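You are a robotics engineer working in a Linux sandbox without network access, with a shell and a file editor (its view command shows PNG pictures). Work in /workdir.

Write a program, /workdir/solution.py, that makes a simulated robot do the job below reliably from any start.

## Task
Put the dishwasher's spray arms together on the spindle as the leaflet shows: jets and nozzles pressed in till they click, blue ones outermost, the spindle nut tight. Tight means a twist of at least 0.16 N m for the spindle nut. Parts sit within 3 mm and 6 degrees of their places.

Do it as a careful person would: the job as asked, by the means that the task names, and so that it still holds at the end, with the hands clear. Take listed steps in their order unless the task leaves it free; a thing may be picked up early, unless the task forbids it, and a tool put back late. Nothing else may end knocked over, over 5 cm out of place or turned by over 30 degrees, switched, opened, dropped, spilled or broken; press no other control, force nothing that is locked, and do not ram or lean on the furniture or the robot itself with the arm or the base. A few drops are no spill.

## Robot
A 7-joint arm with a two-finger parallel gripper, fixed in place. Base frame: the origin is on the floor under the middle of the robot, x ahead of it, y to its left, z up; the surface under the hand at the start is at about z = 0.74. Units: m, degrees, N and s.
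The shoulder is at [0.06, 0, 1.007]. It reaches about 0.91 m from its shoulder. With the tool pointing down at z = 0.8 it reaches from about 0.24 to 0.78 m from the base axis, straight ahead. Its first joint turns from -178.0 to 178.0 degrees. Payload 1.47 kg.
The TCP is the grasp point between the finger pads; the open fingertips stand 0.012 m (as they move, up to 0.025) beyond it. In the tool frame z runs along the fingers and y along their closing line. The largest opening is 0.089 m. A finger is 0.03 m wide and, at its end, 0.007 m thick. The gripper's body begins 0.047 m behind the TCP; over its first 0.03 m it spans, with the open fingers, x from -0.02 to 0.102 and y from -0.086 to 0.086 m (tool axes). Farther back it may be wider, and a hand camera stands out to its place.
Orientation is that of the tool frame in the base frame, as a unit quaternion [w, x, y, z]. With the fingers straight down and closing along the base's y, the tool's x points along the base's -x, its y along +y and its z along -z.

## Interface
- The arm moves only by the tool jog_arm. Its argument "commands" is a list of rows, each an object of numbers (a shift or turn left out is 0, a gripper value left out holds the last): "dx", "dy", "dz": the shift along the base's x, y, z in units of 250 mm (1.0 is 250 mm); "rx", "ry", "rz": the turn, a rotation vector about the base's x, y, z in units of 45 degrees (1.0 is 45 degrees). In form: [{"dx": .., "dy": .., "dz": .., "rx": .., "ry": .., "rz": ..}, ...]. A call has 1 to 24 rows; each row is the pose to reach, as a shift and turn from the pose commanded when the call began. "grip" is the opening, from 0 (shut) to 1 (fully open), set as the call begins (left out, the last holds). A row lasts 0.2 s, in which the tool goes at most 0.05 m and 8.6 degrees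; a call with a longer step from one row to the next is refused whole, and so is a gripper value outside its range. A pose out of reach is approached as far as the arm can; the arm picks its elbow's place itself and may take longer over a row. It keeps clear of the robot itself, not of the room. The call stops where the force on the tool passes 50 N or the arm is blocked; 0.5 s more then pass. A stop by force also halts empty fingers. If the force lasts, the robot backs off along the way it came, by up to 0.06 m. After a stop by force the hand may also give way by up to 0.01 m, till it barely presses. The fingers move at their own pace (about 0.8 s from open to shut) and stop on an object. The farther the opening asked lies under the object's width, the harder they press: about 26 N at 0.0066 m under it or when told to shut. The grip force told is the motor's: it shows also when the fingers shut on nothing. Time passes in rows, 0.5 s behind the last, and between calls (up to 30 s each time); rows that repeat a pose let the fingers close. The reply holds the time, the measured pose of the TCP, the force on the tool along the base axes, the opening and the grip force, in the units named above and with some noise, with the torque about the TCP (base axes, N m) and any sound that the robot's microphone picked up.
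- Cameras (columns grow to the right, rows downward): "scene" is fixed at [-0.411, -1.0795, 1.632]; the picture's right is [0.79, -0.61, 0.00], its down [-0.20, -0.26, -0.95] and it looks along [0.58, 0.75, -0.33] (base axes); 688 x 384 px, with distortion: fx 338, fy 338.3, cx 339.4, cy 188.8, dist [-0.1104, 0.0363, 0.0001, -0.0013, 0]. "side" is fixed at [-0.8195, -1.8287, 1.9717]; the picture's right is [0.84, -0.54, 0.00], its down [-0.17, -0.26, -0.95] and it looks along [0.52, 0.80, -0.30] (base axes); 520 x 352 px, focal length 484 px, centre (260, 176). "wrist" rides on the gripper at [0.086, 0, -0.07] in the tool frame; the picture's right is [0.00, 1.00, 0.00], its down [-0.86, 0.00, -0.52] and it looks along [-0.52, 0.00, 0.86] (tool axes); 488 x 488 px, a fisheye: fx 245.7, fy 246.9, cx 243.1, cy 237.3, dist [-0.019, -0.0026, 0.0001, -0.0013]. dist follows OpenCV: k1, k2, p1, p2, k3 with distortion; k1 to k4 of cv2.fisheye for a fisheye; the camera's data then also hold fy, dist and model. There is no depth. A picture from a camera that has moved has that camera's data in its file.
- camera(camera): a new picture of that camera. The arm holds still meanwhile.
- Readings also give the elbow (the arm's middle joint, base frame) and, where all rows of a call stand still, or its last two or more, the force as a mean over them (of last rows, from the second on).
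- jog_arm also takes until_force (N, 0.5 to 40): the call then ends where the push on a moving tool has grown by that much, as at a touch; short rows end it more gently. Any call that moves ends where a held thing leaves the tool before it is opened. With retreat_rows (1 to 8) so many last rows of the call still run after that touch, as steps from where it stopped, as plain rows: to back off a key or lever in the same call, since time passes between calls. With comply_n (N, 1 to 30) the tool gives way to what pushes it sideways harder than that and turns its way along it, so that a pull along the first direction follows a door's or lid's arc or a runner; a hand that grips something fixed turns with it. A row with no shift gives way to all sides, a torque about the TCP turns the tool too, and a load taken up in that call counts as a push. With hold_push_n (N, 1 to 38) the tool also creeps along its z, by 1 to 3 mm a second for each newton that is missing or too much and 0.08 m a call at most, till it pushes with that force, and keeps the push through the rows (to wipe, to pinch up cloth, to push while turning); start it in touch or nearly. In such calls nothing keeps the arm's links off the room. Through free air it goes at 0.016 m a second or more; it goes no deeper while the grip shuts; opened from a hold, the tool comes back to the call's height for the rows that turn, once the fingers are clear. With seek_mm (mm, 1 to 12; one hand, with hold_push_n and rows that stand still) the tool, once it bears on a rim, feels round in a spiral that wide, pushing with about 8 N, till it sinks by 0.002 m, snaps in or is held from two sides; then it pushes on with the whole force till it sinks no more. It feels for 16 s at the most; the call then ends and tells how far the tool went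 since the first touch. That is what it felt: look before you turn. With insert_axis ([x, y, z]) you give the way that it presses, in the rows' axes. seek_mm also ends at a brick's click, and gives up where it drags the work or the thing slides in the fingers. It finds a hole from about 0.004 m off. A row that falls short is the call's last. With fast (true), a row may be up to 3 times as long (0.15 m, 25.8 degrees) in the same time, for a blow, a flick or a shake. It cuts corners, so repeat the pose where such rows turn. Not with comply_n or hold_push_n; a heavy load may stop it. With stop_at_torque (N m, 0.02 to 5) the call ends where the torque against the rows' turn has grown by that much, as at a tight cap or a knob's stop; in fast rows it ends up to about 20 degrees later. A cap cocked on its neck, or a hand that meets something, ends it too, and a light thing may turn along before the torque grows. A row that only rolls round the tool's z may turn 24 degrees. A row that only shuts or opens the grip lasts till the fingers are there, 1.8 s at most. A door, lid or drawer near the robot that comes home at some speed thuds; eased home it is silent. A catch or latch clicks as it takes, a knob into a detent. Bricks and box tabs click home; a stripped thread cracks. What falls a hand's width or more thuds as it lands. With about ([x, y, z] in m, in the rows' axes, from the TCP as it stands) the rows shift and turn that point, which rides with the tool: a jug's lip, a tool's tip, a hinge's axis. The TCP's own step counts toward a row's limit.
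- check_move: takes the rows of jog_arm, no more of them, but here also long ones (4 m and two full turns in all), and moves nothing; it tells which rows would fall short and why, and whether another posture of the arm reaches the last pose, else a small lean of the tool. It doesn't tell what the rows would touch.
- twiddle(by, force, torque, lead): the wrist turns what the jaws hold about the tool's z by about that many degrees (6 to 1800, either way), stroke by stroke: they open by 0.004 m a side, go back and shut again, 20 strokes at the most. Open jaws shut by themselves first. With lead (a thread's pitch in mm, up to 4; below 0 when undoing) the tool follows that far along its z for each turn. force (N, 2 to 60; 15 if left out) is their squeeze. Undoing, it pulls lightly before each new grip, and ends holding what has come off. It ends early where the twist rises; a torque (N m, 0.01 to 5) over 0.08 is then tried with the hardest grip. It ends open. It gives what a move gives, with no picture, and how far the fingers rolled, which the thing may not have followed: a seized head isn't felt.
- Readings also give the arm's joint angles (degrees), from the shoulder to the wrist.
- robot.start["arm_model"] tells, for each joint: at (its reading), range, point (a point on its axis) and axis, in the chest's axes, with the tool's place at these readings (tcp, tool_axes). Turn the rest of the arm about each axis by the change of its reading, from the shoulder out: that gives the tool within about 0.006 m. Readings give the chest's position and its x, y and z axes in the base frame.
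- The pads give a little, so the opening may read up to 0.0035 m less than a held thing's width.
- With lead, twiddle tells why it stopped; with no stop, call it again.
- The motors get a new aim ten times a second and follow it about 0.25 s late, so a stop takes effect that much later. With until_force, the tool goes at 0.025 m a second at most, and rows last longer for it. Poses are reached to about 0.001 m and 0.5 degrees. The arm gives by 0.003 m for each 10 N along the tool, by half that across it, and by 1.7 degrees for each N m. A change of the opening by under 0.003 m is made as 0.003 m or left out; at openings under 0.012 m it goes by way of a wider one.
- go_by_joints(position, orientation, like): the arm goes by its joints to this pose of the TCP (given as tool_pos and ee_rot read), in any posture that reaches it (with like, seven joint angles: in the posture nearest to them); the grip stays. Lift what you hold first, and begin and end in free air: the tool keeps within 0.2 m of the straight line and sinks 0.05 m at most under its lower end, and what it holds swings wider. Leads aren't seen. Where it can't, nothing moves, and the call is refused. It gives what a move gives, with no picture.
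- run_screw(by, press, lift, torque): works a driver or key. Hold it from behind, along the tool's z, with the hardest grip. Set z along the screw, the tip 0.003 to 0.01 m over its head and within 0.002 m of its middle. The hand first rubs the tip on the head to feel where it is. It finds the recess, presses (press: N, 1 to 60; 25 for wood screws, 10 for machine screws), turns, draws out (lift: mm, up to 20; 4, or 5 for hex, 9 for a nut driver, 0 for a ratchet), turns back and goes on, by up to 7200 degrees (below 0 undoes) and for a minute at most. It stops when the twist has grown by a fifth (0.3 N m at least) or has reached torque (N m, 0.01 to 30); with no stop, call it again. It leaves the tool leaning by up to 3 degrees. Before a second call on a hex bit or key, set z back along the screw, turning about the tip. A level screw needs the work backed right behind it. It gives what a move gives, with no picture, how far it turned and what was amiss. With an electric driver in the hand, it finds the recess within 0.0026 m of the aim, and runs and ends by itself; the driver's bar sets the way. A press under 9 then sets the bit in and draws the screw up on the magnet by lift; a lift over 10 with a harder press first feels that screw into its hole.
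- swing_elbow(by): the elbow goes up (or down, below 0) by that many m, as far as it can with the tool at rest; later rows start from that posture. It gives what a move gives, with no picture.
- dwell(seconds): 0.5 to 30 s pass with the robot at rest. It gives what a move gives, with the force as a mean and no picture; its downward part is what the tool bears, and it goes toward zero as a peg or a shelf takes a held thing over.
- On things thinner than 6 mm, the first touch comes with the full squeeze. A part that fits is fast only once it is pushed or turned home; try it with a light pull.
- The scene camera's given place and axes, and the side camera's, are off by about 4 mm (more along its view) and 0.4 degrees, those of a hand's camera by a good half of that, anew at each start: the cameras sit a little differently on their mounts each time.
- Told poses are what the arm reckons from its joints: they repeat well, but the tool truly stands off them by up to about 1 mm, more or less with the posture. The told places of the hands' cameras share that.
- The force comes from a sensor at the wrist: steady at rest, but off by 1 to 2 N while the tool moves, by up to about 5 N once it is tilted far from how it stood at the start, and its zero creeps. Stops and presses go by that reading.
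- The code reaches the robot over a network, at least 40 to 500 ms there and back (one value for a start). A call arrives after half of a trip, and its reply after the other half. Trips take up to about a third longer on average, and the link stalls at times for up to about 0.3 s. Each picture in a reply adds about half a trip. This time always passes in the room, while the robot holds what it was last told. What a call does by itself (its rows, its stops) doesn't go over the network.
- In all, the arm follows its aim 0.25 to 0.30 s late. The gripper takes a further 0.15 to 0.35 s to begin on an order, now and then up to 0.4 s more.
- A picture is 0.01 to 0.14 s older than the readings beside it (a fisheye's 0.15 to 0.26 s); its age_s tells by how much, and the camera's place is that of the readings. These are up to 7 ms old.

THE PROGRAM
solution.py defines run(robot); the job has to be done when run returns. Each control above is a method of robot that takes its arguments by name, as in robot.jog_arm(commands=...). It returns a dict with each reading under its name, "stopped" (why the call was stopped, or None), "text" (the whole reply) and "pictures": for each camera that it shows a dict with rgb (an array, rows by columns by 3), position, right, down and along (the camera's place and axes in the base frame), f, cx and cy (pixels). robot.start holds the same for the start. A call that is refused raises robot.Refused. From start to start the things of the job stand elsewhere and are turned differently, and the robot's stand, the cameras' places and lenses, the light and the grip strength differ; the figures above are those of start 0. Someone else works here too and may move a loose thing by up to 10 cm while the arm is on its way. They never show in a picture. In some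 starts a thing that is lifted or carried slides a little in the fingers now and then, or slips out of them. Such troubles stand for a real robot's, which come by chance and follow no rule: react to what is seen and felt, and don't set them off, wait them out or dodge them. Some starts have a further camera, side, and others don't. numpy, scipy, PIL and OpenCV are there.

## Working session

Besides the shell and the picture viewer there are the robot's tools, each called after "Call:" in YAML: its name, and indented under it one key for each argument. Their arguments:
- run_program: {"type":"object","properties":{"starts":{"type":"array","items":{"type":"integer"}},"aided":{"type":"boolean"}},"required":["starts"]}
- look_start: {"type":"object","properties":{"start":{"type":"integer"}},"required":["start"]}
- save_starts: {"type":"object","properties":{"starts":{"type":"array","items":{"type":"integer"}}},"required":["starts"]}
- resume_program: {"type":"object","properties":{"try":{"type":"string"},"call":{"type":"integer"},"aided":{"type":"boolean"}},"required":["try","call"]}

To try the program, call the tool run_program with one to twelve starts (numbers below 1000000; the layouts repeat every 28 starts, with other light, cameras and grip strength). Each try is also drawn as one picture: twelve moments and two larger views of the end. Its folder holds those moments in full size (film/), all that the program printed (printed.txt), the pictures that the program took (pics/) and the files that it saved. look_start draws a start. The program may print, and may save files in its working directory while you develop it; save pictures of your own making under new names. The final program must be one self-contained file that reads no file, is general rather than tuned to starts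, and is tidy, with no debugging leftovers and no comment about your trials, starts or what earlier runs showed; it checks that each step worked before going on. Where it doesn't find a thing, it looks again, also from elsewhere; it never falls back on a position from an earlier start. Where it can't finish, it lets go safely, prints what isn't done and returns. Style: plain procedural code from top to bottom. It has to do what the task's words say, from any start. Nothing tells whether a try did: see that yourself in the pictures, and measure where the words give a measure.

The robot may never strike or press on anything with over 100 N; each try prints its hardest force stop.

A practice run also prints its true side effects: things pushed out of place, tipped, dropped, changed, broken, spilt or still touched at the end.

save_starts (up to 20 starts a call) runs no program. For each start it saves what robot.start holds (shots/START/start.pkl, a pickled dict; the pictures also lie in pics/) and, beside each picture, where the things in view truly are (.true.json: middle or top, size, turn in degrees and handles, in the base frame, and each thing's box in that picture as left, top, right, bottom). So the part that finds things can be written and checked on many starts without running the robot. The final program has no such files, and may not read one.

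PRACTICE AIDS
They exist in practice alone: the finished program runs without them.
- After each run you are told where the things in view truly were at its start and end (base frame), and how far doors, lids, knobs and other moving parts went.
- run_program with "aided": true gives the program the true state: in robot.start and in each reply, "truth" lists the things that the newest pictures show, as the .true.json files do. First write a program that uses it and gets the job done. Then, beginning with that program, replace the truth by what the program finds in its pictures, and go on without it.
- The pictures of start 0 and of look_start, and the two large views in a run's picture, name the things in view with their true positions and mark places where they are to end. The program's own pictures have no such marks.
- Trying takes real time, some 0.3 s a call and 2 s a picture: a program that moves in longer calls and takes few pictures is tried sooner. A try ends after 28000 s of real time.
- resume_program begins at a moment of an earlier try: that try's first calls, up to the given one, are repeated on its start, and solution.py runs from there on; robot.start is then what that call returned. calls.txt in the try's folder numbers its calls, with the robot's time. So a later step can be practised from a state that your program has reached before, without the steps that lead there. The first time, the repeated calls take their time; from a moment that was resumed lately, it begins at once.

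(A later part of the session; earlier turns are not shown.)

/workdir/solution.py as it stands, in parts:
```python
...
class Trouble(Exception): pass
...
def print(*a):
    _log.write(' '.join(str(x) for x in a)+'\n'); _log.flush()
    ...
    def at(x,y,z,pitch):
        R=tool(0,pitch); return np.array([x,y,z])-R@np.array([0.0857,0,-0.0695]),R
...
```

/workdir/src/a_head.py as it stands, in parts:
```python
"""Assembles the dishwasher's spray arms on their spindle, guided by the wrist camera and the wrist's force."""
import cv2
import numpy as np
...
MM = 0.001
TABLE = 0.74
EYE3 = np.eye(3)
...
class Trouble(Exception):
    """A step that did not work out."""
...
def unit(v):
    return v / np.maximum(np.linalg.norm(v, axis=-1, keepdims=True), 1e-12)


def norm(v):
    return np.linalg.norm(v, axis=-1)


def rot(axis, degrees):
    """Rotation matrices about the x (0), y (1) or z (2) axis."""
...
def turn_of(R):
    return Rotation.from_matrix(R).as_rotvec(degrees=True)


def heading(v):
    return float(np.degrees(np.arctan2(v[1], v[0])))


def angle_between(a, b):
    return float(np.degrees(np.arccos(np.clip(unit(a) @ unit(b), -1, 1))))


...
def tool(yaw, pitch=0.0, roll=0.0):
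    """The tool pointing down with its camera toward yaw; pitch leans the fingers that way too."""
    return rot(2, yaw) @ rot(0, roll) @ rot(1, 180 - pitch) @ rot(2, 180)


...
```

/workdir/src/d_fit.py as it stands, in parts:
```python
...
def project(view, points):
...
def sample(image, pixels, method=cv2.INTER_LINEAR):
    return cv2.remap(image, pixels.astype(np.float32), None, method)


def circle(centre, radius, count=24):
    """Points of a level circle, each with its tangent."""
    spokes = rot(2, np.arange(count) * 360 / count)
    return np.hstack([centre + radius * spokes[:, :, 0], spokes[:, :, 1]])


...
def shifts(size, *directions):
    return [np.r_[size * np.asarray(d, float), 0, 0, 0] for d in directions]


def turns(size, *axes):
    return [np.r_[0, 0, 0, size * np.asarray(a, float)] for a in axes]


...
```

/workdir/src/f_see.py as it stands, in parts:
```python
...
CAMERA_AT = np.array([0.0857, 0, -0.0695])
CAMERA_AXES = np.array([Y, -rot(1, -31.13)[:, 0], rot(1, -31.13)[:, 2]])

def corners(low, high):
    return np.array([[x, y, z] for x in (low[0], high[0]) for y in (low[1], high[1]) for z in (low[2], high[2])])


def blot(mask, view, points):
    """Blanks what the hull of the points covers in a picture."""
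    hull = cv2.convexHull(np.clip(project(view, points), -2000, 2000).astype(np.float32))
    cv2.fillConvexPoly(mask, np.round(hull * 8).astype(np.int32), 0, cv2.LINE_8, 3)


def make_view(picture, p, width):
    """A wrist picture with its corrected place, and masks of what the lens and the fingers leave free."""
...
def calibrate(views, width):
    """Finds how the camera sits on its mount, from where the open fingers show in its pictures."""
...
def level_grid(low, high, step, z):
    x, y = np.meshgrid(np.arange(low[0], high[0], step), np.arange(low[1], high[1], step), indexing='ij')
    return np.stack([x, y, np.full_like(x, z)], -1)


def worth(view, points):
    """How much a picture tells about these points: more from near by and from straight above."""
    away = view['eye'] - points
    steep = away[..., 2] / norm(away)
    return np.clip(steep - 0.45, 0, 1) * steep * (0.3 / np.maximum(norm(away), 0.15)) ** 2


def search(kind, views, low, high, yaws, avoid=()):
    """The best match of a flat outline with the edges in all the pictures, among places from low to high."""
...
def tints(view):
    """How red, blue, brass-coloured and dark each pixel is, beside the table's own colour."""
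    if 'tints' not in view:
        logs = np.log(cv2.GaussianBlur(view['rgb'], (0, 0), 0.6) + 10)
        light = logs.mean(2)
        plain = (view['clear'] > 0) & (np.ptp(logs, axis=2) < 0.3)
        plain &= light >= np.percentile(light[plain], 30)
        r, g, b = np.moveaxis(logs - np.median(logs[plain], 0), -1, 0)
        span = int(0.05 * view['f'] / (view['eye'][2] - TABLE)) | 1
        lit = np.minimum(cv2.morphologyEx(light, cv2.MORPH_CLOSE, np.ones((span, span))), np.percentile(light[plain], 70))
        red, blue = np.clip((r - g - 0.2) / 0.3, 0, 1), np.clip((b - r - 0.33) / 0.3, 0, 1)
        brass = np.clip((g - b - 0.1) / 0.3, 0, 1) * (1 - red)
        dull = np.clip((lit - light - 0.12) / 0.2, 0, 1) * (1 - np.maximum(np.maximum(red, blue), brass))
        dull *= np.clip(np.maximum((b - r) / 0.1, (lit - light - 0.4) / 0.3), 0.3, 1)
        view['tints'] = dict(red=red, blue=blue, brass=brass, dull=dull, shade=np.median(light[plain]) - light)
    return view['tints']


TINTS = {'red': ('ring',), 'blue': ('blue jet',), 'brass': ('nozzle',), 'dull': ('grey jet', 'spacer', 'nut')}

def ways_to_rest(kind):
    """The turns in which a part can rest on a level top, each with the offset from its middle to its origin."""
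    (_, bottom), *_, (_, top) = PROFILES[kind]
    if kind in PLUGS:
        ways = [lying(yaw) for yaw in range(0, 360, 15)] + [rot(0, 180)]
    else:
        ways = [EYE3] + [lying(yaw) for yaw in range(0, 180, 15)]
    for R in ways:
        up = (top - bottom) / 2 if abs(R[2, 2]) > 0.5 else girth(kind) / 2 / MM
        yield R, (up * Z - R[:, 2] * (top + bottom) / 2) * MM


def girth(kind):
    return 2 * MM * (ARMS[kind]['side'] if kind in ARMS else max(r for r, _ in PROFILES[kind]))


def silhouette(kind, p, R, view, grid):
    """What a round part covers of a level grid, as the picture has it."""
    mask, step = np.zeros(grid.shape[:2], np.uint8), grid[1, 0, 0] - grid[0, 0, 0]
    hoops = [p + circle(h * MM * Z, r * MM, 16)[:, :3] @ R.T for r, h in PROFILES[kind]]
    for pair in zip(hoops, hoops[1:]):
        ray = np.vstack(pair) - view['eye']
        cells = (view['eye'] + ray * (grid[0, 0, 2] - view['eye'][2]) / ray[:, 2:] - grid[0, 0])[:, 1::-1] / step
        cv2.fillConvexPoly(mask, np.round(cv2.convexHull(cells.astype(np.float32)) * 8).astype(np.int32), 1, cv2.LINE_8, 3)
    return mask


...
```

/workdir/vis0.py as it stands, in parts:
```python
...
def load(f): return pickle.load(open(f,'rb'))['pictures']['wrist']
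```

```bash
cd /workdir/src && cat > b_arm.py <<'E'

# ---------------------------------------------------------------- the arm's joints

SHOULDER = np.array([0.06, 0, 1.007])
UPPER_ARM, FOREARM, HAND = np.array([[0.0525, 0, 0.293], [-0.0775, 0, 0.3425], [-0.076, 0, 0.2468]])
LOWEST, HIGHEST = np.array([[-175, -116, -175, -3, -175, -95, -175], [175, 118, 175, 181, 175, 178, 175]])


def forward(q):
    """The TCP, the tool's axes and balls' centres along the forearm, for joint angles q."""
    upper = rot(2, q[..., 0]) @ rot(1, q[..., 1]) @ rot(2, q[..., 2])
    fore = upper @ rot(1, q[..., 3])
    hand = fore @ rot(2, q[..., 4]) @ rot(1, q[..., 5])
    elbow = SHOULDER + upper @ UPPER_ARM
    wrist = elbow + fore @ FOREARM
    back, across = -0.07 * fore[..., 2], 0.05 * hand[..., 1]
    links = [wrist, wrist + across, wrist - across, wrist + back, wrist + 2 * back, wrist + 3 * back, (wrist + 3 * back + elbow) / 2, elbow]
    return wrist + hand @ HAND, hand @ rot(2, q[..., 6] + 180), np.stack(links, -2)


def postures(p, R):
    """All joint angles that reach a pose, with the last joint taken in small steps."""
    q7 = np.arange(-171.0, 172, 3)
    hand = R @ rot(2, -q7 - 180)
    span = p - hand @ HAND - SHOULDER
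    a, b = norm(UPPER_ARM), norm(FOREARM)
    cosine = (norm(span) ** 2 - a * a - b * b) / (2 * a * b)
    q4 = np.degrees(np.arccos(np.clip(cosine, -1, 1)) + np.arctan2(UPPER_ARM[0], UPPER_ARM[2]) - np.arctan2(FOREARM[0], FOREARM[2]))
    bend = rot(1, q4)
    chord, n = unit(UPPER_ARM + bend @ FOREARM), unit(span)
    own = np.stack([chord, np.cross(Y, chord), np.broadcast_to(Y, chord.shape)], -1)
    fore = np.einsum('nij,ni->nj', own, bend[:, :, 2])
    along = np.sum(hand[:, :, 1] * n, 1)
    u = unit(hand[:, :, 1] - along[:, None] * n)
    k = -fore[:, 0] * along / (fore[:, 1] * np.sqrt(np.maximum(1 - along ** 2, 1e-12)) + 1e-15)
    found = []
    for side in (1, -1):
        m = k[:, None] * u + side * np.sqrt(np.maximum(1 - k * k, 0))[:, None] * np.cross(n, u)
        upper = np.stack([n, m, np.cross(n, m)], -1) @ own.transpose(0, 2, 1)
        rest = (upper @ bend).transpose(0, 2, 1) @ hand
        for s in (1, -1):
            q = np.degrees([np.arctan2(s * upper[:, 1, 2], s * upper[:, 0, 2]), s * np.arccos(np.clip(upper[:, 2, 2], -1, 1)),
                            np.arctan2(s * upper[:, 2, 1], -s * upper[:, 2, 0]), np.radians(q4),
                            np.arctan2(-rest[:, 0, 1], rest[:, 1, 1]), np.arctan2(-rest[:, 2, 0], rest[:, 2, 2]), np.radians(q7)])
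            found.append(q.T[(np.abs(cosine) < 1) & (np.abs(k) < 1)])
    q = np.concatenate(found)
    return q[np.all((q > LOWEST) & (q < HIGHEST), 1)]


def arm_gap(q, among):
    return clearance(forward(q)[2], np.array([50, 45, 45, 55, 55, 55, 60, 70]) * MM, among)


def best_posture(p, R, among, near=None, pull=1 / 150):
    """The posture for a pose that keeps best clear of joint limits, straight joints and the room, and its strain."""
    q = postures(p, R)
    if not len(q):
        return None, np.inf
    room = np.minimum(q - LOWEST, HIGHEST - q)
    room[:, 3] = np.minimum(q[:, 3] + 2, room[:, 3] + 15)
    strain = (np.sum((np.maximum(45 - room, 0) / 20) ** 2, 1) + (np.maximum(30 - np.abs(q[:, 5]), 0) / 12) ** 2
              + (np.maximum(50 - q[:, 3], 0) / 8) ** 2 + (q[:, 2] / 70) ** 2 + (q[:, 0] / 120) ** 2 + 1.5 * (q[:, 5] < 0))
    detour = np.zeros(len(q)) if near is None else norm(q - near) * pull
    few = np.argsort(strain + detour)[:30]
    q, strain, detour = q[few], strain[few], detour[few]
    strain = strain + (np.maximum(0.035 - arm_gap(q, among), 0) / 0.007) ** 2
    best = (strain + detour).argmin()
    return q[best], float(strain[best])

E
cat > c_world.py <<'E'

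# ---------------------------------------------------------------- what stands where

WORLD = {}
WIDEST = 0.0888


def tip_of(width):
    """How far the fingertips stand beyond the TCP at this opening."""
    return np.sqrt(0.055 ** 2 - (width / 2 - 0.009) ** 2) - 0.030


def corners(low, high):
    return np.array([[x, y, z] for x in (low[0], high[0]) for y in (low[1], high[1]) for z in (low[2], high[2])])


def block(centre, half, R=EYE3):
    return np.array(centre, float), R, np.array(half, float), 0.0


def drum(p, R, radius, bottom, top):
    return p + R[:, 2] * (top + bottom) / 2, R, np.array([0, 0, (top - bottom) / 2]), radius


def hull_of(solid, margin=0.0):
    centre, R, half, radius = solid
    half = half + margin
    if radius:
        return centre + np.vstack([circle(s * half[2] * Z, radius + margin, 16)[:, :3] for s in (1, -1)]) @ R.T
    return centre + corners(-half, half) @ R.T


def solids_of(part):
    kind, p, R = part['kind'], part['p'], part['R']
    if kind in ARMS:
        arm = ARMS[kind]
        body = block(p + R[:, 2] * arm['deck'] * MM / 2, np.array([arm['reach'], arm['side'] + 0.5, arm['deck'] / 2]) * MM, R)
        heads = [drum(p + R @ hole, R, 0.009, 0, 0.014) for hole in part.get('filled', ())]
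        return [body, drum(p, R, arm['hub'] * MM, 0, arm['top'] * MM)] + heads
    profile = PROFILES[kind]
    return [drum(p, R, max(r0, r1) * MM, h0 * MM, h1 * MM) for (r0, h0), (r1, h1) in zip(profile, profile[1:]) if h1 > h0]


def solids(without=(), parts=None):
    """Everything that the hand has to keep clear of."""
    parts = WORLD['parts'] if parts is None else parts
    return list(WORLD['fixed'].values()) + [s for part in parts if not any(part is w for w in without) for s in solids_of(part)]


def clearance(points, radii, among):
    """The least gap between sets of balls and the given solids, as far as it is under some centimetres."""
    least = np.full(points.shape[:-2], 0.05)
    low, high = points.reshape(-1, 3).min(0), points.reshape(-1, 3).max(0)
    for centre, R, half, radius in among:
        if np.any(np.maximum(low - centre, centre - high) - np.abs(R) @ half > radius + np.max(radii) + 0.05):
            continue
        d = np.abs((points - centre) @ R) - half
        flat = np.hypot(np.maximum(d[..., 0], 0), np.maximum(d[..., 1], 0)) + np.minimum(np.maximum(d[..., 0], d[..., 1]), 0) - radius
        gap = np.hypot(np.maximum(flat, 0), np.maximum(d[..., 2], 0)) + np.minimum(np.maximum(flat, d[..., 2]), 0)
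        least = np.minimum(least, (gap - radii).min(-1))
    return least


def hand_balls(width):
    """Balls that fill the hand, as x, y, z and radius in the tool's frame; the bulky parts with some room to spare."""
    tip, half, balls = tip_of(width) / MM, width / 2 / MM, []
    for s in (1, -1):
        balls += [(x, s * (half + 3.5), tip - z, 3.5) for x in np.linspace(-12.5, 12.5, 6) for z in (3.5, 8, 13, 19, 26, 33)]
        balls += [(x, s * (half + y), tip - z, r) for x in (-8, 0, 8) for y, z, r in ((6, 24, 7), (7, 34, 8), (11, 46, 11), (25, 61, 13))]
        balls += [(0, s * (half + 27), tip - 75, 18)]
    balls += [(0, y, -66, 25) for y in (-40, -20, 0, 20, 40)] + [(0, y, -93, 36) for y in (-25, 0, 25)]
    balls += [(0, 0, -125, 47), (0, 0, -160, 52), (0, 0, -200, 52), (0, 0, -245, 56), (90, 0, -78, 30), (60, 0, -105, 24)]
    return np.array(balls) * MM


def part_balls(part):
    balls = []
    for centre, R, half, radius in solids_of(part):
        size = radius or half[1]
        balls += [np.r_[centre + x * R[:, 0], size] for x in np.linspace(-1, 1, int(half[0] / 0.008) + 1) * max(half[0] - size, 0)]
    return np.array(balls)


def hand_gap(p, R, balls, among):
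    return clearance(p[..., None, :] + balls[:, :3] @ np.swapaxes(R, -1, -2), balls[:, 3], among)

E
cat > g_move.py <<'E'

# ---------------------------------------------------------------- moving

def command(name, **arguments):
    """Gives the robot one order and keeps its readings."""
    robot = WORLD['robot']
    try:
        WORLD['now'] = reply = getattr(robot, name)(**arguments)
    except robot.Refused as refusal:
        raise Trouble(f'the robot refused {name}: {refusal}') from None
    return reply


def pose():
    w, x, y, z = WORLD['now']['ee_rot']
    return np.array(WORLD['now']['tool_pos']), Rotation.from_quat([x, y, z, w]).as_matrix()


def joints():
    return np.array(WORLD['now']['joint angles'])


def look():
    return make_view(WORLD['robot'].camera(camera='wrist')['pictures']['wrist'], pose()[0], WORLD['now']['width'])


def row(shift=np.zeros(3), turn=np.zeros(3)):
    return dict(zip(('dx', 'dy', 'dz', 'rx', 'ry', 'rz'), map(float, np.r_[shift / 0.25, turn / 45])))


def grip(width):
    return command('jog_arm', commands=[row()], grip=float(np.clip(width / WIDEST, 0, 1)))['width']


def line(p, R=None, step=0.04, **options):
    """Goes straight to a pose. With until_force a touch may end it early; then the answer is True."""
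    R = pose()[1] if R is None else R
    for _ in range(8):
        start, turn = pose()
        shift, turn = p - start, turn_of(R @ turn.T)
        needed = int(max(1, np.ceil(norm(shift) / step), np.ceil(norm(turn) / 8)))
        count = min(needed, 23)
        rows = [row(shift * i / needed, turn * i / needed) for i in [*range(1, count + 1), count]]
        stopped = command('jog_arm', commands=rows, **options)['stopped']
        if stopped and 'until_force' in options and 'force' in stopped:
            return True
        if stopped or norm(pose()[0] - start - shift * count / needed) > 0.006 + 0.0003 * options.get('until_force', 0):
            raise Trouble(stopped or 'the arm fell short of its aim')
        if count == needed:
            return False
    raise Trouble('the way is too long')


def settle(p, R):
    """Takes up what a move has left over."""
    for _ in range(2):
        if norm(pose()[0] - p) > 0.4 * MM or norm(turn_of(R @ pose()[1].T)) > 0.7:
            line(p, R)


def by_joints(q):
    p, R, _ = forward(q)
    x, y, z, w = map(float, Rotation.from_matrix(R).as_quat())
    reply = command('go_by_joints', position=p.tolist(), orientation=[w, x, y, z], like=q.tolist())
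    if reply['stopped'] or norm(pose()[0] - p) > 0.01:
        raise Trouble(reply['stopped'] or 'the arm fell short of its aim')


def travel(p, R, q=None):
    """Goes to a pose in free air, rising as far as it takes to keep the arm, the hand and its load clear of everything."""
    among, (start, turn), held = solids(), pose(), WORLD['held']
    hand = hand_balls(WORLD['now']['width'])
    balls = np.vstack([hand, part_balls(held)]) if held else hand
    q = best_posture(p, R, among, joints())[0] if q is None else q
    if q is None:
        raise Trouble('a pose is out of reach')

    def way_out(at, facing, near, height):
        if height <= at[2]:
            return near
        for inward in (0, 0.4, 1, 2):
            end = at + (height - at[2]) * (Z - inward * unit(at * [1, 1, 0]))
            posture = best_posture(end, facing, among, near, 1 / 10)[0]
            gaps = hand_gap(np.linspace(at, end, 15), facing, hand, among)
            if posture is not None and norm(posture - near) < 75 and posture[3] > min(near[3], 40) and gaps.min() > min(gaps[0], 0.004) - MM:
                return posture
        return None

    def sweep_gap(a, b):
        path = np.linspace(a, b, int(np.abs(b - a).max() / 2) + 3)
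        return min(hand_gap(*forward(path)[:2], balls, among).min(), arm_gap(path, among).min())

    middle = np.array([heading(start + p), -15, 0, 110, 0, 60, 0])
    for via in ([], [middle]):
        for first, last in ((0, 0), (0.9, 0), (0.9, 0.9), (0.94, 0), (0.94, 0.94), (1.0, 0.94), (1.0, 1.0), (1.06, 1.06)):
            stops = [way_out(start, turn, joints(), first), *via, way_out(p, R, q, last)]
            if stops[0] is not None and stops[-1] is not None and all(sweep_gap(a, b) > 0.015 for a, b in zip(stops, stops[1:])):
                if first > start[2]:
                    line(forward(stops[0])[0], turn)
                for stop in stops[1:]:
                    by_joints(stop)
                if last > p[2]:
                    line(p, R)
                return
    raise Trouble('there is no clear way')

E
cat > h_plan.py <<'E'

# ---------------------------------------------------------------- choosing grasps

HOVER = 0.06
STRAIN = 9.0


def is_upright(part):
    return part['R'][2, 2] > 0.7


def is_lying(part):
    return abs(part['R'][2, 2]) < 0.7


def floor_under(part):
    """The height of the top that a part rests on."""
    lowest = part['p'][2] if is_upright(part) else min(hull_of(s)[:, 2].min() for s in solids_of(part))
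    return lowest if lowest > TABLE + 0.005 else TABLE


def holds(part):
    """Where the pads can meet a part: that point, the width there and the tool's heading."""
    kind, p, R = part['kind'], part['p'], part['R']
    if kind in ARMS:
        return [(p + R @ [x * MM, 0, ARMS[kind]['deck'] * 0.7 * MM], girth(kind), heading(R[:, 0]) + turn)
                for x in (0, 12, -12, 26, -26) for turn in (0, 180)]
    bottom, top = PROFILES[kind][0][1] * MM, PROFILES[kind][-1][1] * MM
    if not is_lying(part):
        return [(p + R[:, 2] * top * (0.7 if is_upright(part) else 0.35), girth(kind), yaw) for yaw in range(0, 360, 15)]
    yaw = heading(R[:, 2])
    return ([(p + R[:, 2] * min(top / 2, 0.0066), girth(kind), yaw + turn) for turn in (0, 180)]
            + [(p + R[:, 2] * (top + bottom) / 2, top - bottom, yaw + turn) for turn in (90, 270)])


def fingertips(width):
    return corners((-0.0155, -width / 2 - 0.007, tip_of(width)), (0.0155, width / 2 + 0.007, tip_of(width)))


def grasps(part, among):
    """Grasps that keep the fingers off everything else, each with its cost; the arm's reach is not yet weighed."""
    found, floor = [], floor_under(part)
    rolls = (0, 6, -6, 12, -12) if part['kind'] in ARMS or is_lying(part) else (0,)
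    for spot, width, yaw in holds(part):
        for pitch, roll, inset in itertools.product((-10, -5, 0, 12, 25, 38, 50), rolls, (5, 10, 15, 25)):
            R = tool(yaw, pitch, roll)
            p = spot - R @ [(inset - 15) * MM, 0, tip_of(width)]
            lowest = (p + fingertips(width + 0.004) @ R.T)[:, 2].min()
            depth = (lowest - floor - 0.001) / -R[2, 2]
            if depth > 0.0025:
                cost = (roll / 6) ** 2 + max(0.0055 - depth, 0) / 0.001 + (pitch / 60) ** 2
                if part['kind'] in ARMS:
                    cost += (norm((spot - part['p'])[:2]) / 0.02) ** 2
                found.append(dict(p=p + R[:, 2] * min(depth, 0.022), R=R, width=width, cost=cost))
    others, kept = [s for s in among if s is not WORLD['fixed']['table']], []
    for width in {g['width'] for g in found}:
        group = [g for g in found if g['width'] == width]
        p, R = np.array([g['p'] for g in group]), np.array([g['R'] for g in group])
        off_table = hand_gap(p, R, hand_balls(width)[-14:], [WORLD['fixed']['table']]) > 0.004
        for play in (0.014, 0.007):
            gap = np.min([hand_gap(p + z * Z, R, hand_balls(width + play), others) for z in (0, 0.01, 0.025, 0.04, HOVER)], 0)
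            kept += [dict(g, open=width + play, cost=g['cost'] + (play < 0.01) + (max(0.006 - room, 0) / 0.003) ** 2)
                     for g, room, fine in zip(group, gap, off_table) if fine and room > (0.003 if play > 0.01 else 0.0008)]
    return sorted(kept, key=lambda g: g['cost'])


def strain_at(p, R, among, rise, near=None):
    """The posture for hovering over a pose, and the strain of coming down from there."""
    q, high = best_posture(p + rise * Z, R, among, near)
    if high > STRAIN:
        return None, np.inf
    low, strain = best_posture(p, R, among, q, 1 / 10)
    return (q, max(high, strain)) if strain <= STRAIN and norm(low - q) < 60 else (None, np.inf)


def relative(part, p, R):
    """A part's pose in the frame of a tool that stands at p, R."""
    return dict(part, p=(part['p'] - p) @ R, R=R.T @ part['R'])


def hand_for(held, p, R):
    """The tool's pose that brings a held part to p, R."""
    turn = R @ held['R'].T
    return p - turn @ held['p'], turn


def can_seat(held):
    """Whether a grasp leaves the part's seating face free and lets the camera look down on it."""
    axis, tips = held['R'][:, 2], fingertips(girth(held['kind']))
    level = abs(axis[1]) < 0.25 and axis[0] > -0.1 and axis[2] < 0.1
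    return level and ((tips * [1, 0, 1] - held['p']) @ axis).min() > 0.0004


def deliveries(held, seat, spins, among):
    """The turns about a seat's axis in which the hand can bring a held part down on it, best first."""
    balls, found = hand_balls(girth(held['kind']) + 0.008), []
    balls[:, 3] -= 0.002 * (balls[:, 3] < 0.004)
    for spin in spins:
        R = seat['R'] @ rot(2, spin)
        p, turn = hand_for(held, seat['p'], R)
        if hand_gap(p + np.linspace(0, seat['rise'], 8)[:, None] * Z, turn, balls, among).min() > 0.0005:
            q, strain = strain_at(p, turn, among, seat['rise'])
            if q is not None:
                found.append((strain, R, q))
    return sorted(found, key=lambda way: way[0])


def spins_for(held, seat):
    """An arm keeps its seat's heading; a round part may take any that points the tool away from the robot."""
    if held['kind'] in ARMS:
        return 0, 180
    own = heading(seat['R'].T @ seat['p']) - heading(held['R'].T @ (X + Z))
    return [own + turn for turn in range(-90, 91, 15)]


def plan(part, among, weigh):
    """The cheapest grasp, with the cost of what follows it given by weigh; None if there is none."""
    best, tried = None, 0
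    for grasp in grasps(part, among):
        if tried > 60 or (best and grasp['cost'] > best['total'] - 0.5):
            break
        after = weigh(relative(part, grasp['p'], grasp['R']))
        if np.isfinite(after) and not (best and grasp['cost'] + after > best['total']):
            q, strain = strain_at(grasp['p'], grasp['R'], among, HOVER, joints())
            tried += bool(best)
            if q is not None and not (best and grasp['cost'] + after + strain >= best['total']):
                best = dict(grasp, q=q, total=grasp['cost'] + after + strain)
    return best


def plan_direct(part, seat, among, there=None):
    """A grasp in which the part can go straight to its seat."""
    known = {}

    def weigh(held):
        if not can_seat(held):
            return np.inf
        key = tuple(np.round(np.r_[held['p'] * 300, held['R'][:, 2] * 20]))
        if key not in known:
            ways = deliveries(held, seat, spins_for(held, seat), there or among)
            known[key] = ways[0][0] if ways else np.inf
        return known[key]

    return plan(part, among, weigh)

E
sed -i 's/^import cv2$/import itertools\n\nimport cv2/' a_head.py
python3 - <<'E'
s=open('f_see.py').read()
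a=s.index("def corners(");b=s.index("def blot(")
s=s[:a]+s[b:]
a=s.index("def silhouette(")
s=s[:a]+'''def cover(mask, grid, view, points):
    """Marks what the hull of the points covers of a level grid, as the picture has it."""
    ray = points - view['eye']
    ray[:, 2] = np.minimum(ray[:, 2], -0.02)
    cells = (view['eye'] + ray * (grid[0, 0, 2] - view['eye'][2]) / ray[:, 2:] - grid[0, 0])[:, 1::-1] / (grid[1, 0, 0] - grid[0, 0, 0])
    cv2.fillConvexPoly(mask, np.round(cv2.convexHull(cells.astype(np.float32)) * 8).astype(np.int32), 1, cv2.LINE_8, 3)


def silhouette(kind, p, R, view, grid):
    mask = np.zeros(grid.shape[:2], np.uint8)
    hoops = [p + circle(h * MM * Z, r * MM, 16)[:, :3] @ R.T for r, h in PROFILES[kind]]
    for pair in zip(hoops, hoops[1:]):
        cover(mask, grid, view, np.vstack(pair))
    return mask


def top_view(view, tint, grid):
    """A tint on a level grid, and where it counts: not on the hand, nor on a big thing that has this tint too."""
    hidden, pixels = np.zeros(grid.shape[:2], np.uint8), project(view, grid)
    big = [solid for name, solid in WORLD['fixed'].items() if name != 'table' and (name != 'rack' or tint == 'brass')]
    big += [solid for part in WORLD['parts'] if part['kind'] in ARMS or part.get('mounted') for solid in solids_of(part)]
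    for solid in big:
        cover(hidden, grid, view, hull_of(solid, 0.001))
    return sample(tints(view)[tint], pixels), sample(view['clear'], pixels) * (1 - hidden)


def identify(tint, spot, views):
    """The part of this tint, and its pose, whose silhouette best fills a patch of the pictures."""
    on_rack = clearance(spot[None], 0, [WORLD['fixed']['rack']]) < 0
    floor = np.r_[spot[:2], TABLE + on_rack * RACK_HOLES[0][2]]
    grid = level_grid(spot - 0.0405, spot + 0.0405, MM, floor[2] + 0.009)
    patches = [(view, *top_view(view, tint, grid)) for view in views if worth(view, spot) > 0]
    patches = [(worth(view, spot) * counts[28:53, 28:53].mean() ** 2 + 1e-6, view, ((2 * flat - 1) * counts).astype(np.float32))
               for view, flat, counts in patches]
    patches = sorted(patches, key=lambda patch: -patch[0])[:2]
    found = []
    for kind in TINTS[tint]:
        guesses = []
        for R, offset in ways_to_rest(kind, on_rack):
            score = 0
            for share, view, patch in patches:
                inside = silhouette(kind, floor + offset, R, view, grid[9:-9, 9:-9])
                stencil = 2 * inside.astype(np.float32) - cv2.dilate(inside, np.ones((7, 7)))
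                score = score + share * cv2.matchTemplate(patch, stencil, cv2.TM_CCORR) / max(np.abs(stencil).sum(), 1)
            i, j = np.unravel_index(score.argmax(), score.shape)
            guesses.append((score[i, j] / sum(patch[0] for patch in patches), floor + offset + np.array([i - 9, j - 9, 0]) * MM, R))
        for match, p, R in sorted(guesses, key=lambda guess: -guess[0])[:4]:
            if match > 0.25:
                p, R, support = fit(kind, p, R, [patch[1] for patch in patches], resting_freedoms(kind, R))
                found.append(dict(kind=kind, p=p, R=R, support=support, merit=float(match) + support))
    return max(found, key=lambda part: part['merit'], default=None)


def resting_freedoms(kind, R):
    freedoms = shifts(3 * MM, X, Y) + shifts(0.3 * MM, Z)
    if kind in ARMS:
        return freedoms + turns(2, Z)
    return freedoms if abs(R[2, 2]) > 0.7 else freedoms + turns(10, Z) + turns(2, unit(np.cross(Z, R[:, 2])))


def middle_of(part):
    profile = PROFILES.get(part['kind'], [(0, 0)])
    return part['p'] + part['R'][:, 2] * (profile[0][1] + profile[-1][1]) / 2 * MM


def small_parts(views, low, high):
    """The rings, sleeves, nuts, jets and nozzles that lie about between two corners, surest first."""
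    grid, found, parts = level_grid(low, high, 2 * MM, TABLE + 0.009), [], []
    for tint in TINTS:
        mosaic, total = 0, 0.02
        for view in views:
            flat, counts = top_view(view, tint, grid)
            mosaic, total = mosaic + flat * counts * worth(view, grid), total + counts * worth(view, grid)
        mosaic = cv2.GaussianBlur(mosaic / total, (0, 0), 4.5 if tint in ('red', 'dull') else 2.5)
        peaks = np.argwhere((mosaic == ndimage.maximum_filter(mosaic, 9)) & (mosaic > 0.18))
        found += [identify(tint, grid[i, j], views) for i, j in peaks]
    for part in sorted(filter(None, found), key=lambda part: -part['merit']):
        if all(norm(middle_of(part) - middle_of(other)) > 0.012 for other in parts):
            parts.append(part)
    return parts

'''
s=s.replace('''def ways_to_rest(kind):''','''def ways_to_rest(kind, on_rack):''')
s=s.replace('''        yield R, (up * Z - R[:, 2] * (top + bottom) / 2) * MM
''','''        yield R, (up * Z - R[:, 2] * (top + bottom) / 2) * MM
    if on_rack and kind in PLUGS:
        yield EYE3, np.zeros(3)
''')
s=s.replace("dull=dull, shade=np.median(light[plain]) - light)","dull=dull)")
open('f_see.py','w').write(s)
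E
cat > i_survey.py <<'E'

# ---------------------------------------------------------------- looking around

def camera_over(x, y, z, pitch, yaw=0.0):
    R = tool(yaw, pitch)
    return np.array([x, y, z]) - R @ CAMERA_AT, R


def close_views(views, p):
    return [view for view in views if worth(view, p) > 0.1]


def locate(kind, views, low, high, yaws, avoid, model=None):
    """Finds a big thing by its outline and measures it."""
    score, p, R = search(kind, views, low, high, yaws, avoid)
    if score < 0.45 or not close_views(views, p):
        raise Trouble(f'the {model or kind} is not to be seen')
    freedoms = shifts(3 * MM, X, Y) + shifts(0.3 * MM, Z) + turns(2, Z) * (len(yaws) > 1)
    p, R, support = fit(model or kind, p, R, close_views(views, p), freedoms)
    return dict(kind=model or kind, p=p, R=R, support=support)


def map_fixtures(views):
    fixed = WORLD['fixed']
    rack = locate('rack', views, (0.45, -0.4), (0.85, 0.6), range(-8, 9, 2), ())
    fixed['rack'] = block(rack['p'] + 0.008 * Z, (0.125, 0.045, 0.008), rack['R'])
    spindle = locate('foot', views, (0.45, rack['p'][1] - 0.5), (0.85, rack['p'][1]), [0], [fixed['rack']], 'spindle')
    fixed.update({f'spindle {i}': solid for i, solid in enumerate(solids_of(spindle))})
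    WORLD['spindle'] = p = np.r_[spindle['p'][:2], TABLE]
    WORLD['area'] = np.array([0.28, p[1] - 0.47]), np.array([0.98, p[1] + 0.47])


def map_arms(views, kinds):
    for kind in kinds:
        avoid = [solid for name, solid in WORLD['fixed'].items() if name != 'table']
        avoid += [solid for part in WORLD['parts'] if part['kind'] in ARMS for solid in solids_of(part)]
        WORLD['parts'].append(locate(kind, views, *WORLD['area'], np.arange(0, 180, 1.5), avoid))


def map_surroundings(views):
    """Enters the leaflet, which leans back behind the spindle, and the work places to either side."""
    x, y, _ = WORLD['spindle']
    avoid = [solid for solid in solids() if solid is not WORLD['fixed']['table']]
    _, p, R = search('leaflet', views, (x + 0.1, y - 0.3), (1.0, y + 0.2), range(-10, 11), avoid)
    lean = rot(1, 30)
    WORLD['fixed']['leaflet'] = block(p + R @ lean @ [0.045, 0, 0.15], (0.05, 0.22, 0.16), R @ lean)
    for side, name in ((1, 'left'), (-1, 'right')):
        WORLD['fixed'][f'things {name}'] = block((x + 0.05, y + side * 0.77, TABLE), (0.19, 0.3, 0.05))
        WORLD['fixed'][f'leaflet {name}'] = block((x + 0.14, y + side * 0.79, TABLE) + lean @ [0.05, 0, 0.15], (0.05, 0.3, 0.16), lean)

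E
cd /workdir; cat > build.py <<'E'
import glob,sys
src=''.join(open(f).read() for f in sorted(glob.glob('/workdir/src/[a-z]_*.py'))).rstrip()+'\n'
if __name__=='__main__':
    open('/workdir/solution.py','w').write(src+''.join('\n'+open(f).read() for f in sys.argv[1:]))
E
cat > tmp/t11.py <<'E'
import pickle,glob,sys,time
sys.path.insert(0,'/workdir'); import build; exec(compile(build.src,'src','exec'))
np.set_printoptions(precision=1,suppress=True,linewidth=170)
NAMES={'ring':'bearing ring','spacer':'spacer sleeve','nut':'spindle nut','grey jet':'grey wash jet','blue jet':'blue drive jet','nozzle':'brass rinse nozzle','wide arm':'wide wash arm','narrow arm':'narrow rinse arm'}
def views_of(d,names):
    rs=[pickle.load(open(f'{d}/{n}.pkl','rb')) for n in names]
    return [make_view(r['pictures']['wrist'],np.array(r['pose']['tool_pos']),r['pose']['width']) for r in rs],rs
def prep(d):
    WORLD.update(eye=CAMERA_AT,axes=CAMERA_AXES,fixed={'table':block((0.65,0,0.64),(0.42,1.5,0.1))},parts=[],held=None)
    V,rs=views_of(d,['s0','s3','s8']); calibrate(V,rs[0]['pose']['width']); WORLD['now']=rs[0]['pose']
    V,rs=views_of(d,[f's{i}' for i in range(1,11)])
    T={}
    for r in rs:
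        for t in r['truth']: T[t['name'],tuple(t['centre'])]=t
    return V,list(T.values())
if __name__=='__main__':
  for d in sorted(glob.glob('runs/01[34]_*')):
    V,T=prep(d); map_fixtures(V); map_arms(V,ARMS); map_surroundings(V); sp=WORLD['spindle']
    P=small_parts(V,*WORLD['area']); print(d,len(P),'min good %.2f'%min(p['merit'] for p in P[:13]),[round((p['p'][2]-.74)*1e3,1) for p in WORLD['parts']]); used=set()
    for p in P:
        c=middle_of(p); t=min(T,key=lambda t:norm(c-t['centre'])); e=(c-t['centre'])/MM; ok=NAMES[p['kind']]==t['name'] and norm(e)<3
        if ok: used.add(id(t))
        else: print('    BAD',p['kind'],(c-sp)/MM,'Rz %.2f'%p['R'][2,2],'m %.2f s %.2f'%(p['merit'],p['support']),t['name'],e)
    for t in T:
        if t['name'] in list(NAMES.values())[:6] and id(t) not in used: print('    MISSED',t['name'],t['centre'],t['tilt'])
    WORLD['parts']+=P[:13]; pickle.dump(WORLD,open(f'tmp/W{d[5:]}.pkl','wb'))
E
python3 tmp/t11.py
```

```text
runs/013_start1 13 min good 1.28 [np.float64(-0.3), np.float64(0.3)]
runs/013_start11 13 min good 1.55 [np.float64(0.3), np.float64(0.3)]
runs/013_start3 13 min good 1.38 [np.float64(-0.3), np.float64(-0.0)]
    BAD nozzle [ 54.6 128.3   7.3] Rz 0.01 m 1.46 s 0.72 brass rinse nozzle [3.1 0.7 0.3]
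    MISSED brass rinse nozzle [0.703, 0.223, 0.747] 90
runs/013_start4 13 min good 1.56 [np.float64(-0.4), np.float64(-0.5)]
runs/014_start0 13 min good 1.56 [np.float64(0.1), np.float64(-0.2)]
runs/014_start13 13 min good 1.44 [np.float64(-0.0), np.float64(0.1)]
runs/014_start15 13 min good 1.14 [np.float64(0.7), np.float64(0.6)]
    BAD grey jet [55.7 -5.  12.1] Rz -1.00 m 1.14 s 0.50 grey wash jet [ 5.8 -0.1  1.1]
    MISSED grey wash jet [0.701, -0.16, 0.751] 107
runs/014_start18 13 min good 1.25 [np.float64(-0.6), np.float64(-0.6)]
runs/014_start22 13 min good 1.29 [np.float64(-0.3), np.float64(-1.6)]
runs/014_start25 13 min good 1.51 [np.float64(-0.1), np.float64(0.3)]
runs/014_start7 15 min good 1.45 [np.float64(-0.2), np.float64(-0.0)]
    BAD grey jet [-422.5  -29.9    9. ] Rz 0.00 m 0.73 s 0.29 spindle nut [-202.1   -8.4    0. ]
    BAD grey jet [-421.4  155.6    9. ] Rz 0.00 m 0.66 s 0.36 brass rinse nozzle [-237.9   85.1    2. ]
runs/014_start9 13 min good 1.59 [np.float64(-0.1), np.float64(-0.4)]
```

```bash
cd /workdir; cat > tmp/t12.py <<'E'
exec(open('tmp/t11.py').read().split("if __name__")[0])
STACK={'ring':35,'wide arm':45,'spacer':69,'narrow arm':93,'nut':122}
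def seat(kind):
    sp=WORLD['spindle']
    if kind in STACK: return dict(p=sp+STACK[kind]*MM*Z,R=rot(2,90),rise=(140-STACK[kind])*MM)
    arm='narrow arm' if kind=='nozzle' else 'wide arm'; s=seat(arm)
    return dict(p=s['p']+s['R']@np.array([ARMS[arm]['holes'][0],0,ARMS[arm]['deck']])*MM,R=s['R'],rise=0.025)
for f in sorted(glob.glob('tmp/Wstart*.pkl'))+sorted(glob.glob('tmp/W*start*.pkl')):
    WORLD.update(pickle.load(open(f,'rb'))); P=WORLD['parts']; t0=time.time(); out=[]
    for part in P:
        k=part['kind']; order=list(COUNTS); before=order[:order.index(k)]
        parts=[q for q in P if q['kind'] not in before and q is not part]+[dict(seat(b),kind=b) for b in before if b in STACK]
        g=plan_direct(part,seat(k),solids(parts=parts))
        if g: out.append('%s:%.1f(%d)'%(k[:2],g['total'],np.round(angle_between(g['R'][:,2],-Z))))
        else:
            g=plan(part,solids([part]),lambda h:0); c=middle_of(part)
            out.append('\n     NO %s %s r=%.2f %s\n    '%(k,(c-WORLD['spindle'])[:2]/MM,norm((c-SHOULDER)[:2]),'move ok %.1f w=%.0f'%(g['total'],g['width']/MM) if g else 'STUCK'))
    print(f[5:],'%.0fs'%(time.time()-t0),*out)
E
python3 tmp/t12.py
```

```text
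013_start1.pkl 11s wi:0.1(12) na:0.0(0) ri:2.5(38) bl:4.7(5) bl:1.6(0) no:2.0(0) gr:1.9(0) gr:3.9(0) 
     NO grey jet [-15.8  77.9] r=0.58 move ok 0.0 w=18
     sp:0.1(0) no:2.2(0) nu:0.1(12) 
     NO nozzle [-17.8 136.5] r=0.57 move ok 0.0 w=15
     no:2.0(0) 
     NO grey jet [ 69.8 -10.5] r=0.67 move ok 3.9 w=24
    
013_start11.pkl 12s wi:0.6(38) na:0.0(0) 
     NO blue jet [ 28.3 170.6] r=0.64 move ok 0.0 w=18
     gr:1.6(0) sp:0.0(0) gr:4.3(6) gr:1.8(0) no:2.0(0) no:2.2(5) 
     NO nozzle [-35.9  96. ] r=0.56 move ok 0.0 w=15
     ri:2.4(38) nu:0.4(0) 
     NO nozzle [  9.5 108.4] r=0.61 move ok 0.0 w=15
     
     NO grey jet [156.6 330.9] r=0.82 move ok 0.8 w=18
     bl:3.3(25)
013_start3.pkl 11s wi:0.3(12) na:1.4(12) bl:2.1(0) 
     NO blue jet [ 51.5 369.1] r=0.79 move ok 0.3 w=18
     no:1.0(0) gr:1.1(5) 
     NO grey jet [  40.3 -127.6] r=0.63 move ok 0.0 w=24
     ri:2.7(38) no:1.3(0) nu:0.0(0) sp:0.0(0) 
     NO nozzle [ 54.6 128.3] r=0.68 move ok 0.0 w=15
     
     NO nozzle [ 66.5 169.6] r=0.71 move ok 0.4 w=15
     
     NO grey jet [ 28.  182.6] r=0.68 move ok 0.0 w=18
     gr:6.0(5)
013_start4.pkl 15s wi:0.4(5) na:0.1(0) 
     NO blue jet [ 48.7 106.8] r=0.67 move ok 0.3 w=18
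     bl:1.0(5) no:1.9(0) gr:0.9(5) 
     NO grey jet [-24.9 341.7] r=0.71 move ok 0.1 w=24
     
     NO nozzle [ -2.5 126.1] r=0.63 move ok 0.1 w=15
     sp:0.0(0) no:2.7(6) gr:1.0(5) 
     NO nozzle [ 35.  -46.3] r=0.63 move ok 6.5 w=23
     nu:0.0(0) gr:1.2(5) ri:2.5(38)
014_start0.pkl 15s wi:0.2(12) na:4.9(26) sp:0.1(0) 
     NO blue jet [13.9 95.8] r=0.61 move ok 0.0 w=18
     
     NO nozzle [-27.3 -92.4] r=0.64 move ok 0.0 w=15
     ri:2.6(38) 
     NO blue jet [124.8 -61. ] r=0.76 move ok 0.2 w=18
     gr:1.8(0) no:2.9(0) no:1.8(0) gr:2.3(0) gr:6.7(10) gr:2.0(5) 
     NO nut [ -19.  -160.8] r=0.68 move ok 0.1 w=32
     
     NO nozzle [203.4 171.3] r=0.79 move ok 3.0 w=23
    
014_start13.pkl 15s wi:0.1(12) na:0.7(25) ri:2.2(38) 
     NO nozzle [ 43.7 116.8] r=0.63 move ok 0.0 w=15
     gr:1.6(0) no:4.7(5) gr:1.5(5) no:2.0(0) 
     NO spacer [  -5.3 -111.7] r=0.62 move ok 0.0 w=24
     
     NO nozzle [156.6 325.5] r=0.78 move ok 0.9 w=23
     bl:1.7(0) gr:1.9(0) 
     NO blue jet [-24.5  49.4] r=0.57 move ok 4.3 w=18
     nu:0.1(0) 
     NO grey jet [-93.1 209.4] r=0.51 STUCK
    
014_start15.pkl 14s wi:1.3(26) na:1.0(6) bl:8.8(12) 
     NO blue jet [-46.4 168.2] r=0.54 move ok 0.0 w=18
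     no:3.0(5) 
     NO grey jet [ -1.7 129.1] r=0.59 move ok 0.1 w=18
     
     NO grey jet [169.8 325.4] r=0.78 move ok 0.2 w=18
     no:2.4(0) gr:2.8(6) no:7.8(12) sp:0.1(0) 
     NO ring [  42.3 -118.4] r=0.69 move ok 0.0 w=36
     nu:0.6(25) 
     NO nozzle [-36.8  68.3] r=0.56 move ok 0.0 w=15
     
     NO grey jet [55.7 -5. ] r=0.67 move ok 0.0 w=18
    
014_start18.pkl 10s wi:0.4(5) na:2.1(12) gr:1.7(0) bl:7.0(12) gr:2.6(6) 
     NO grey jet [  9.  161.1] r=0.60 move ok 0.0 w=18
     ri:2.8(38) no:2.2(0) 
     NO blue jet [-9.8 89.7] r=0.58 move ok 0.0 w=18
     
     NO grey jet [-140.6  251.7] r=0.47 STUCK
     no:1.9(0) no:2.5(0) nu:0.4(0) sp:0.8(0) no:10.3(12)
014_start22.pkl 12s wi:0.1(12) na:2.5(6) bl:3.7(0) 
     NO blue jet [  2.4 141.9] r=0.59 move ok 0.0 w=18
     ri:2.7(38) no:2.0(0) gr:1.6(0) no:2.3(0) 
     NO grey jet [-49.7  32.3] r=0.54 move ok 0.8 w=24
     gr:1.7(0) 
     NO nozzle [21.8 91.7] r=0.61 move ok 0.0 w=15
     no:2.0(0) 
     NO spacer [  -4.7 -177.5] r=0.65 move ok 0.0 w=24
     nu:0.1(0) 
     NO grey jet [139.3 293.8] r=0.75 STUCK
    
014_start25.pkl 10s wi:0.4(5) na:2.0(13) 
     NO blue jet [128.6 205.5] r=0.74 move ok 1.0 w=24
     bl:3.6(0) no:3.9(0) gr:1.7(0) gr:1.7(0) 
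     NO grey jet [105.9 114. ] r=0.70 move ok 0.0 w=24
     no:2.1(0) 
     NO nozzle [220.4 340. ] r=0.86 move ok 10.2 w=15
     sp:0.1(0) 
     NO grey jet [-141.6  227.7] r=0.48 move ok 0.3 w=24
     no:2.1(0) nu:0.0(0) ri:2.1(38)
014_start7.pkl 12s wi:0.1(12) na:5.3(12) 
     NO blue jet [ -6.8 -69.1] r=0.67 move ok 0.4 w=24
     bl:1.8(5) sp:0.1(0) no:1.7(0) no:3.0(0) 
     NO grey jet [197.2 250.4] r=0.84 move ok 1.0 w=18
     no:8.2(12) gr:1.6(5) 
     NO grey jet [-24.4  90.4] r=0.62 move ok 0.0 w=18
     
     NO grey jet [  2.9 134.2] r=0.64 move ok 0.0 w=18
     no:1.7(0) ri:2.6(38) nu:0.0(0)
014_start9.pkl 10s wi:0.1(12) na:0.0(0) bl:2.7(6) no:3.4(0) bl:2.6(6) ri:2.6(38) gr:4.0(0) no:2.0(0) 
     NO grey jet [-55.8  89.5] r=0.53 move ok 0.0 w=18
     gr:2.4(0) 
     NO grey jet [159.3 240.9] r=0.76 move ok 0.2 w=18
     
     NO nozzle [ 10.6 125.6] r=0.60 move ok 0.0 w=15
     
     NO nozzle [211.5 257.9] r=0.82 move ok 4.7 w=23
     sp:0.2(0) nu:2.4(0)
```

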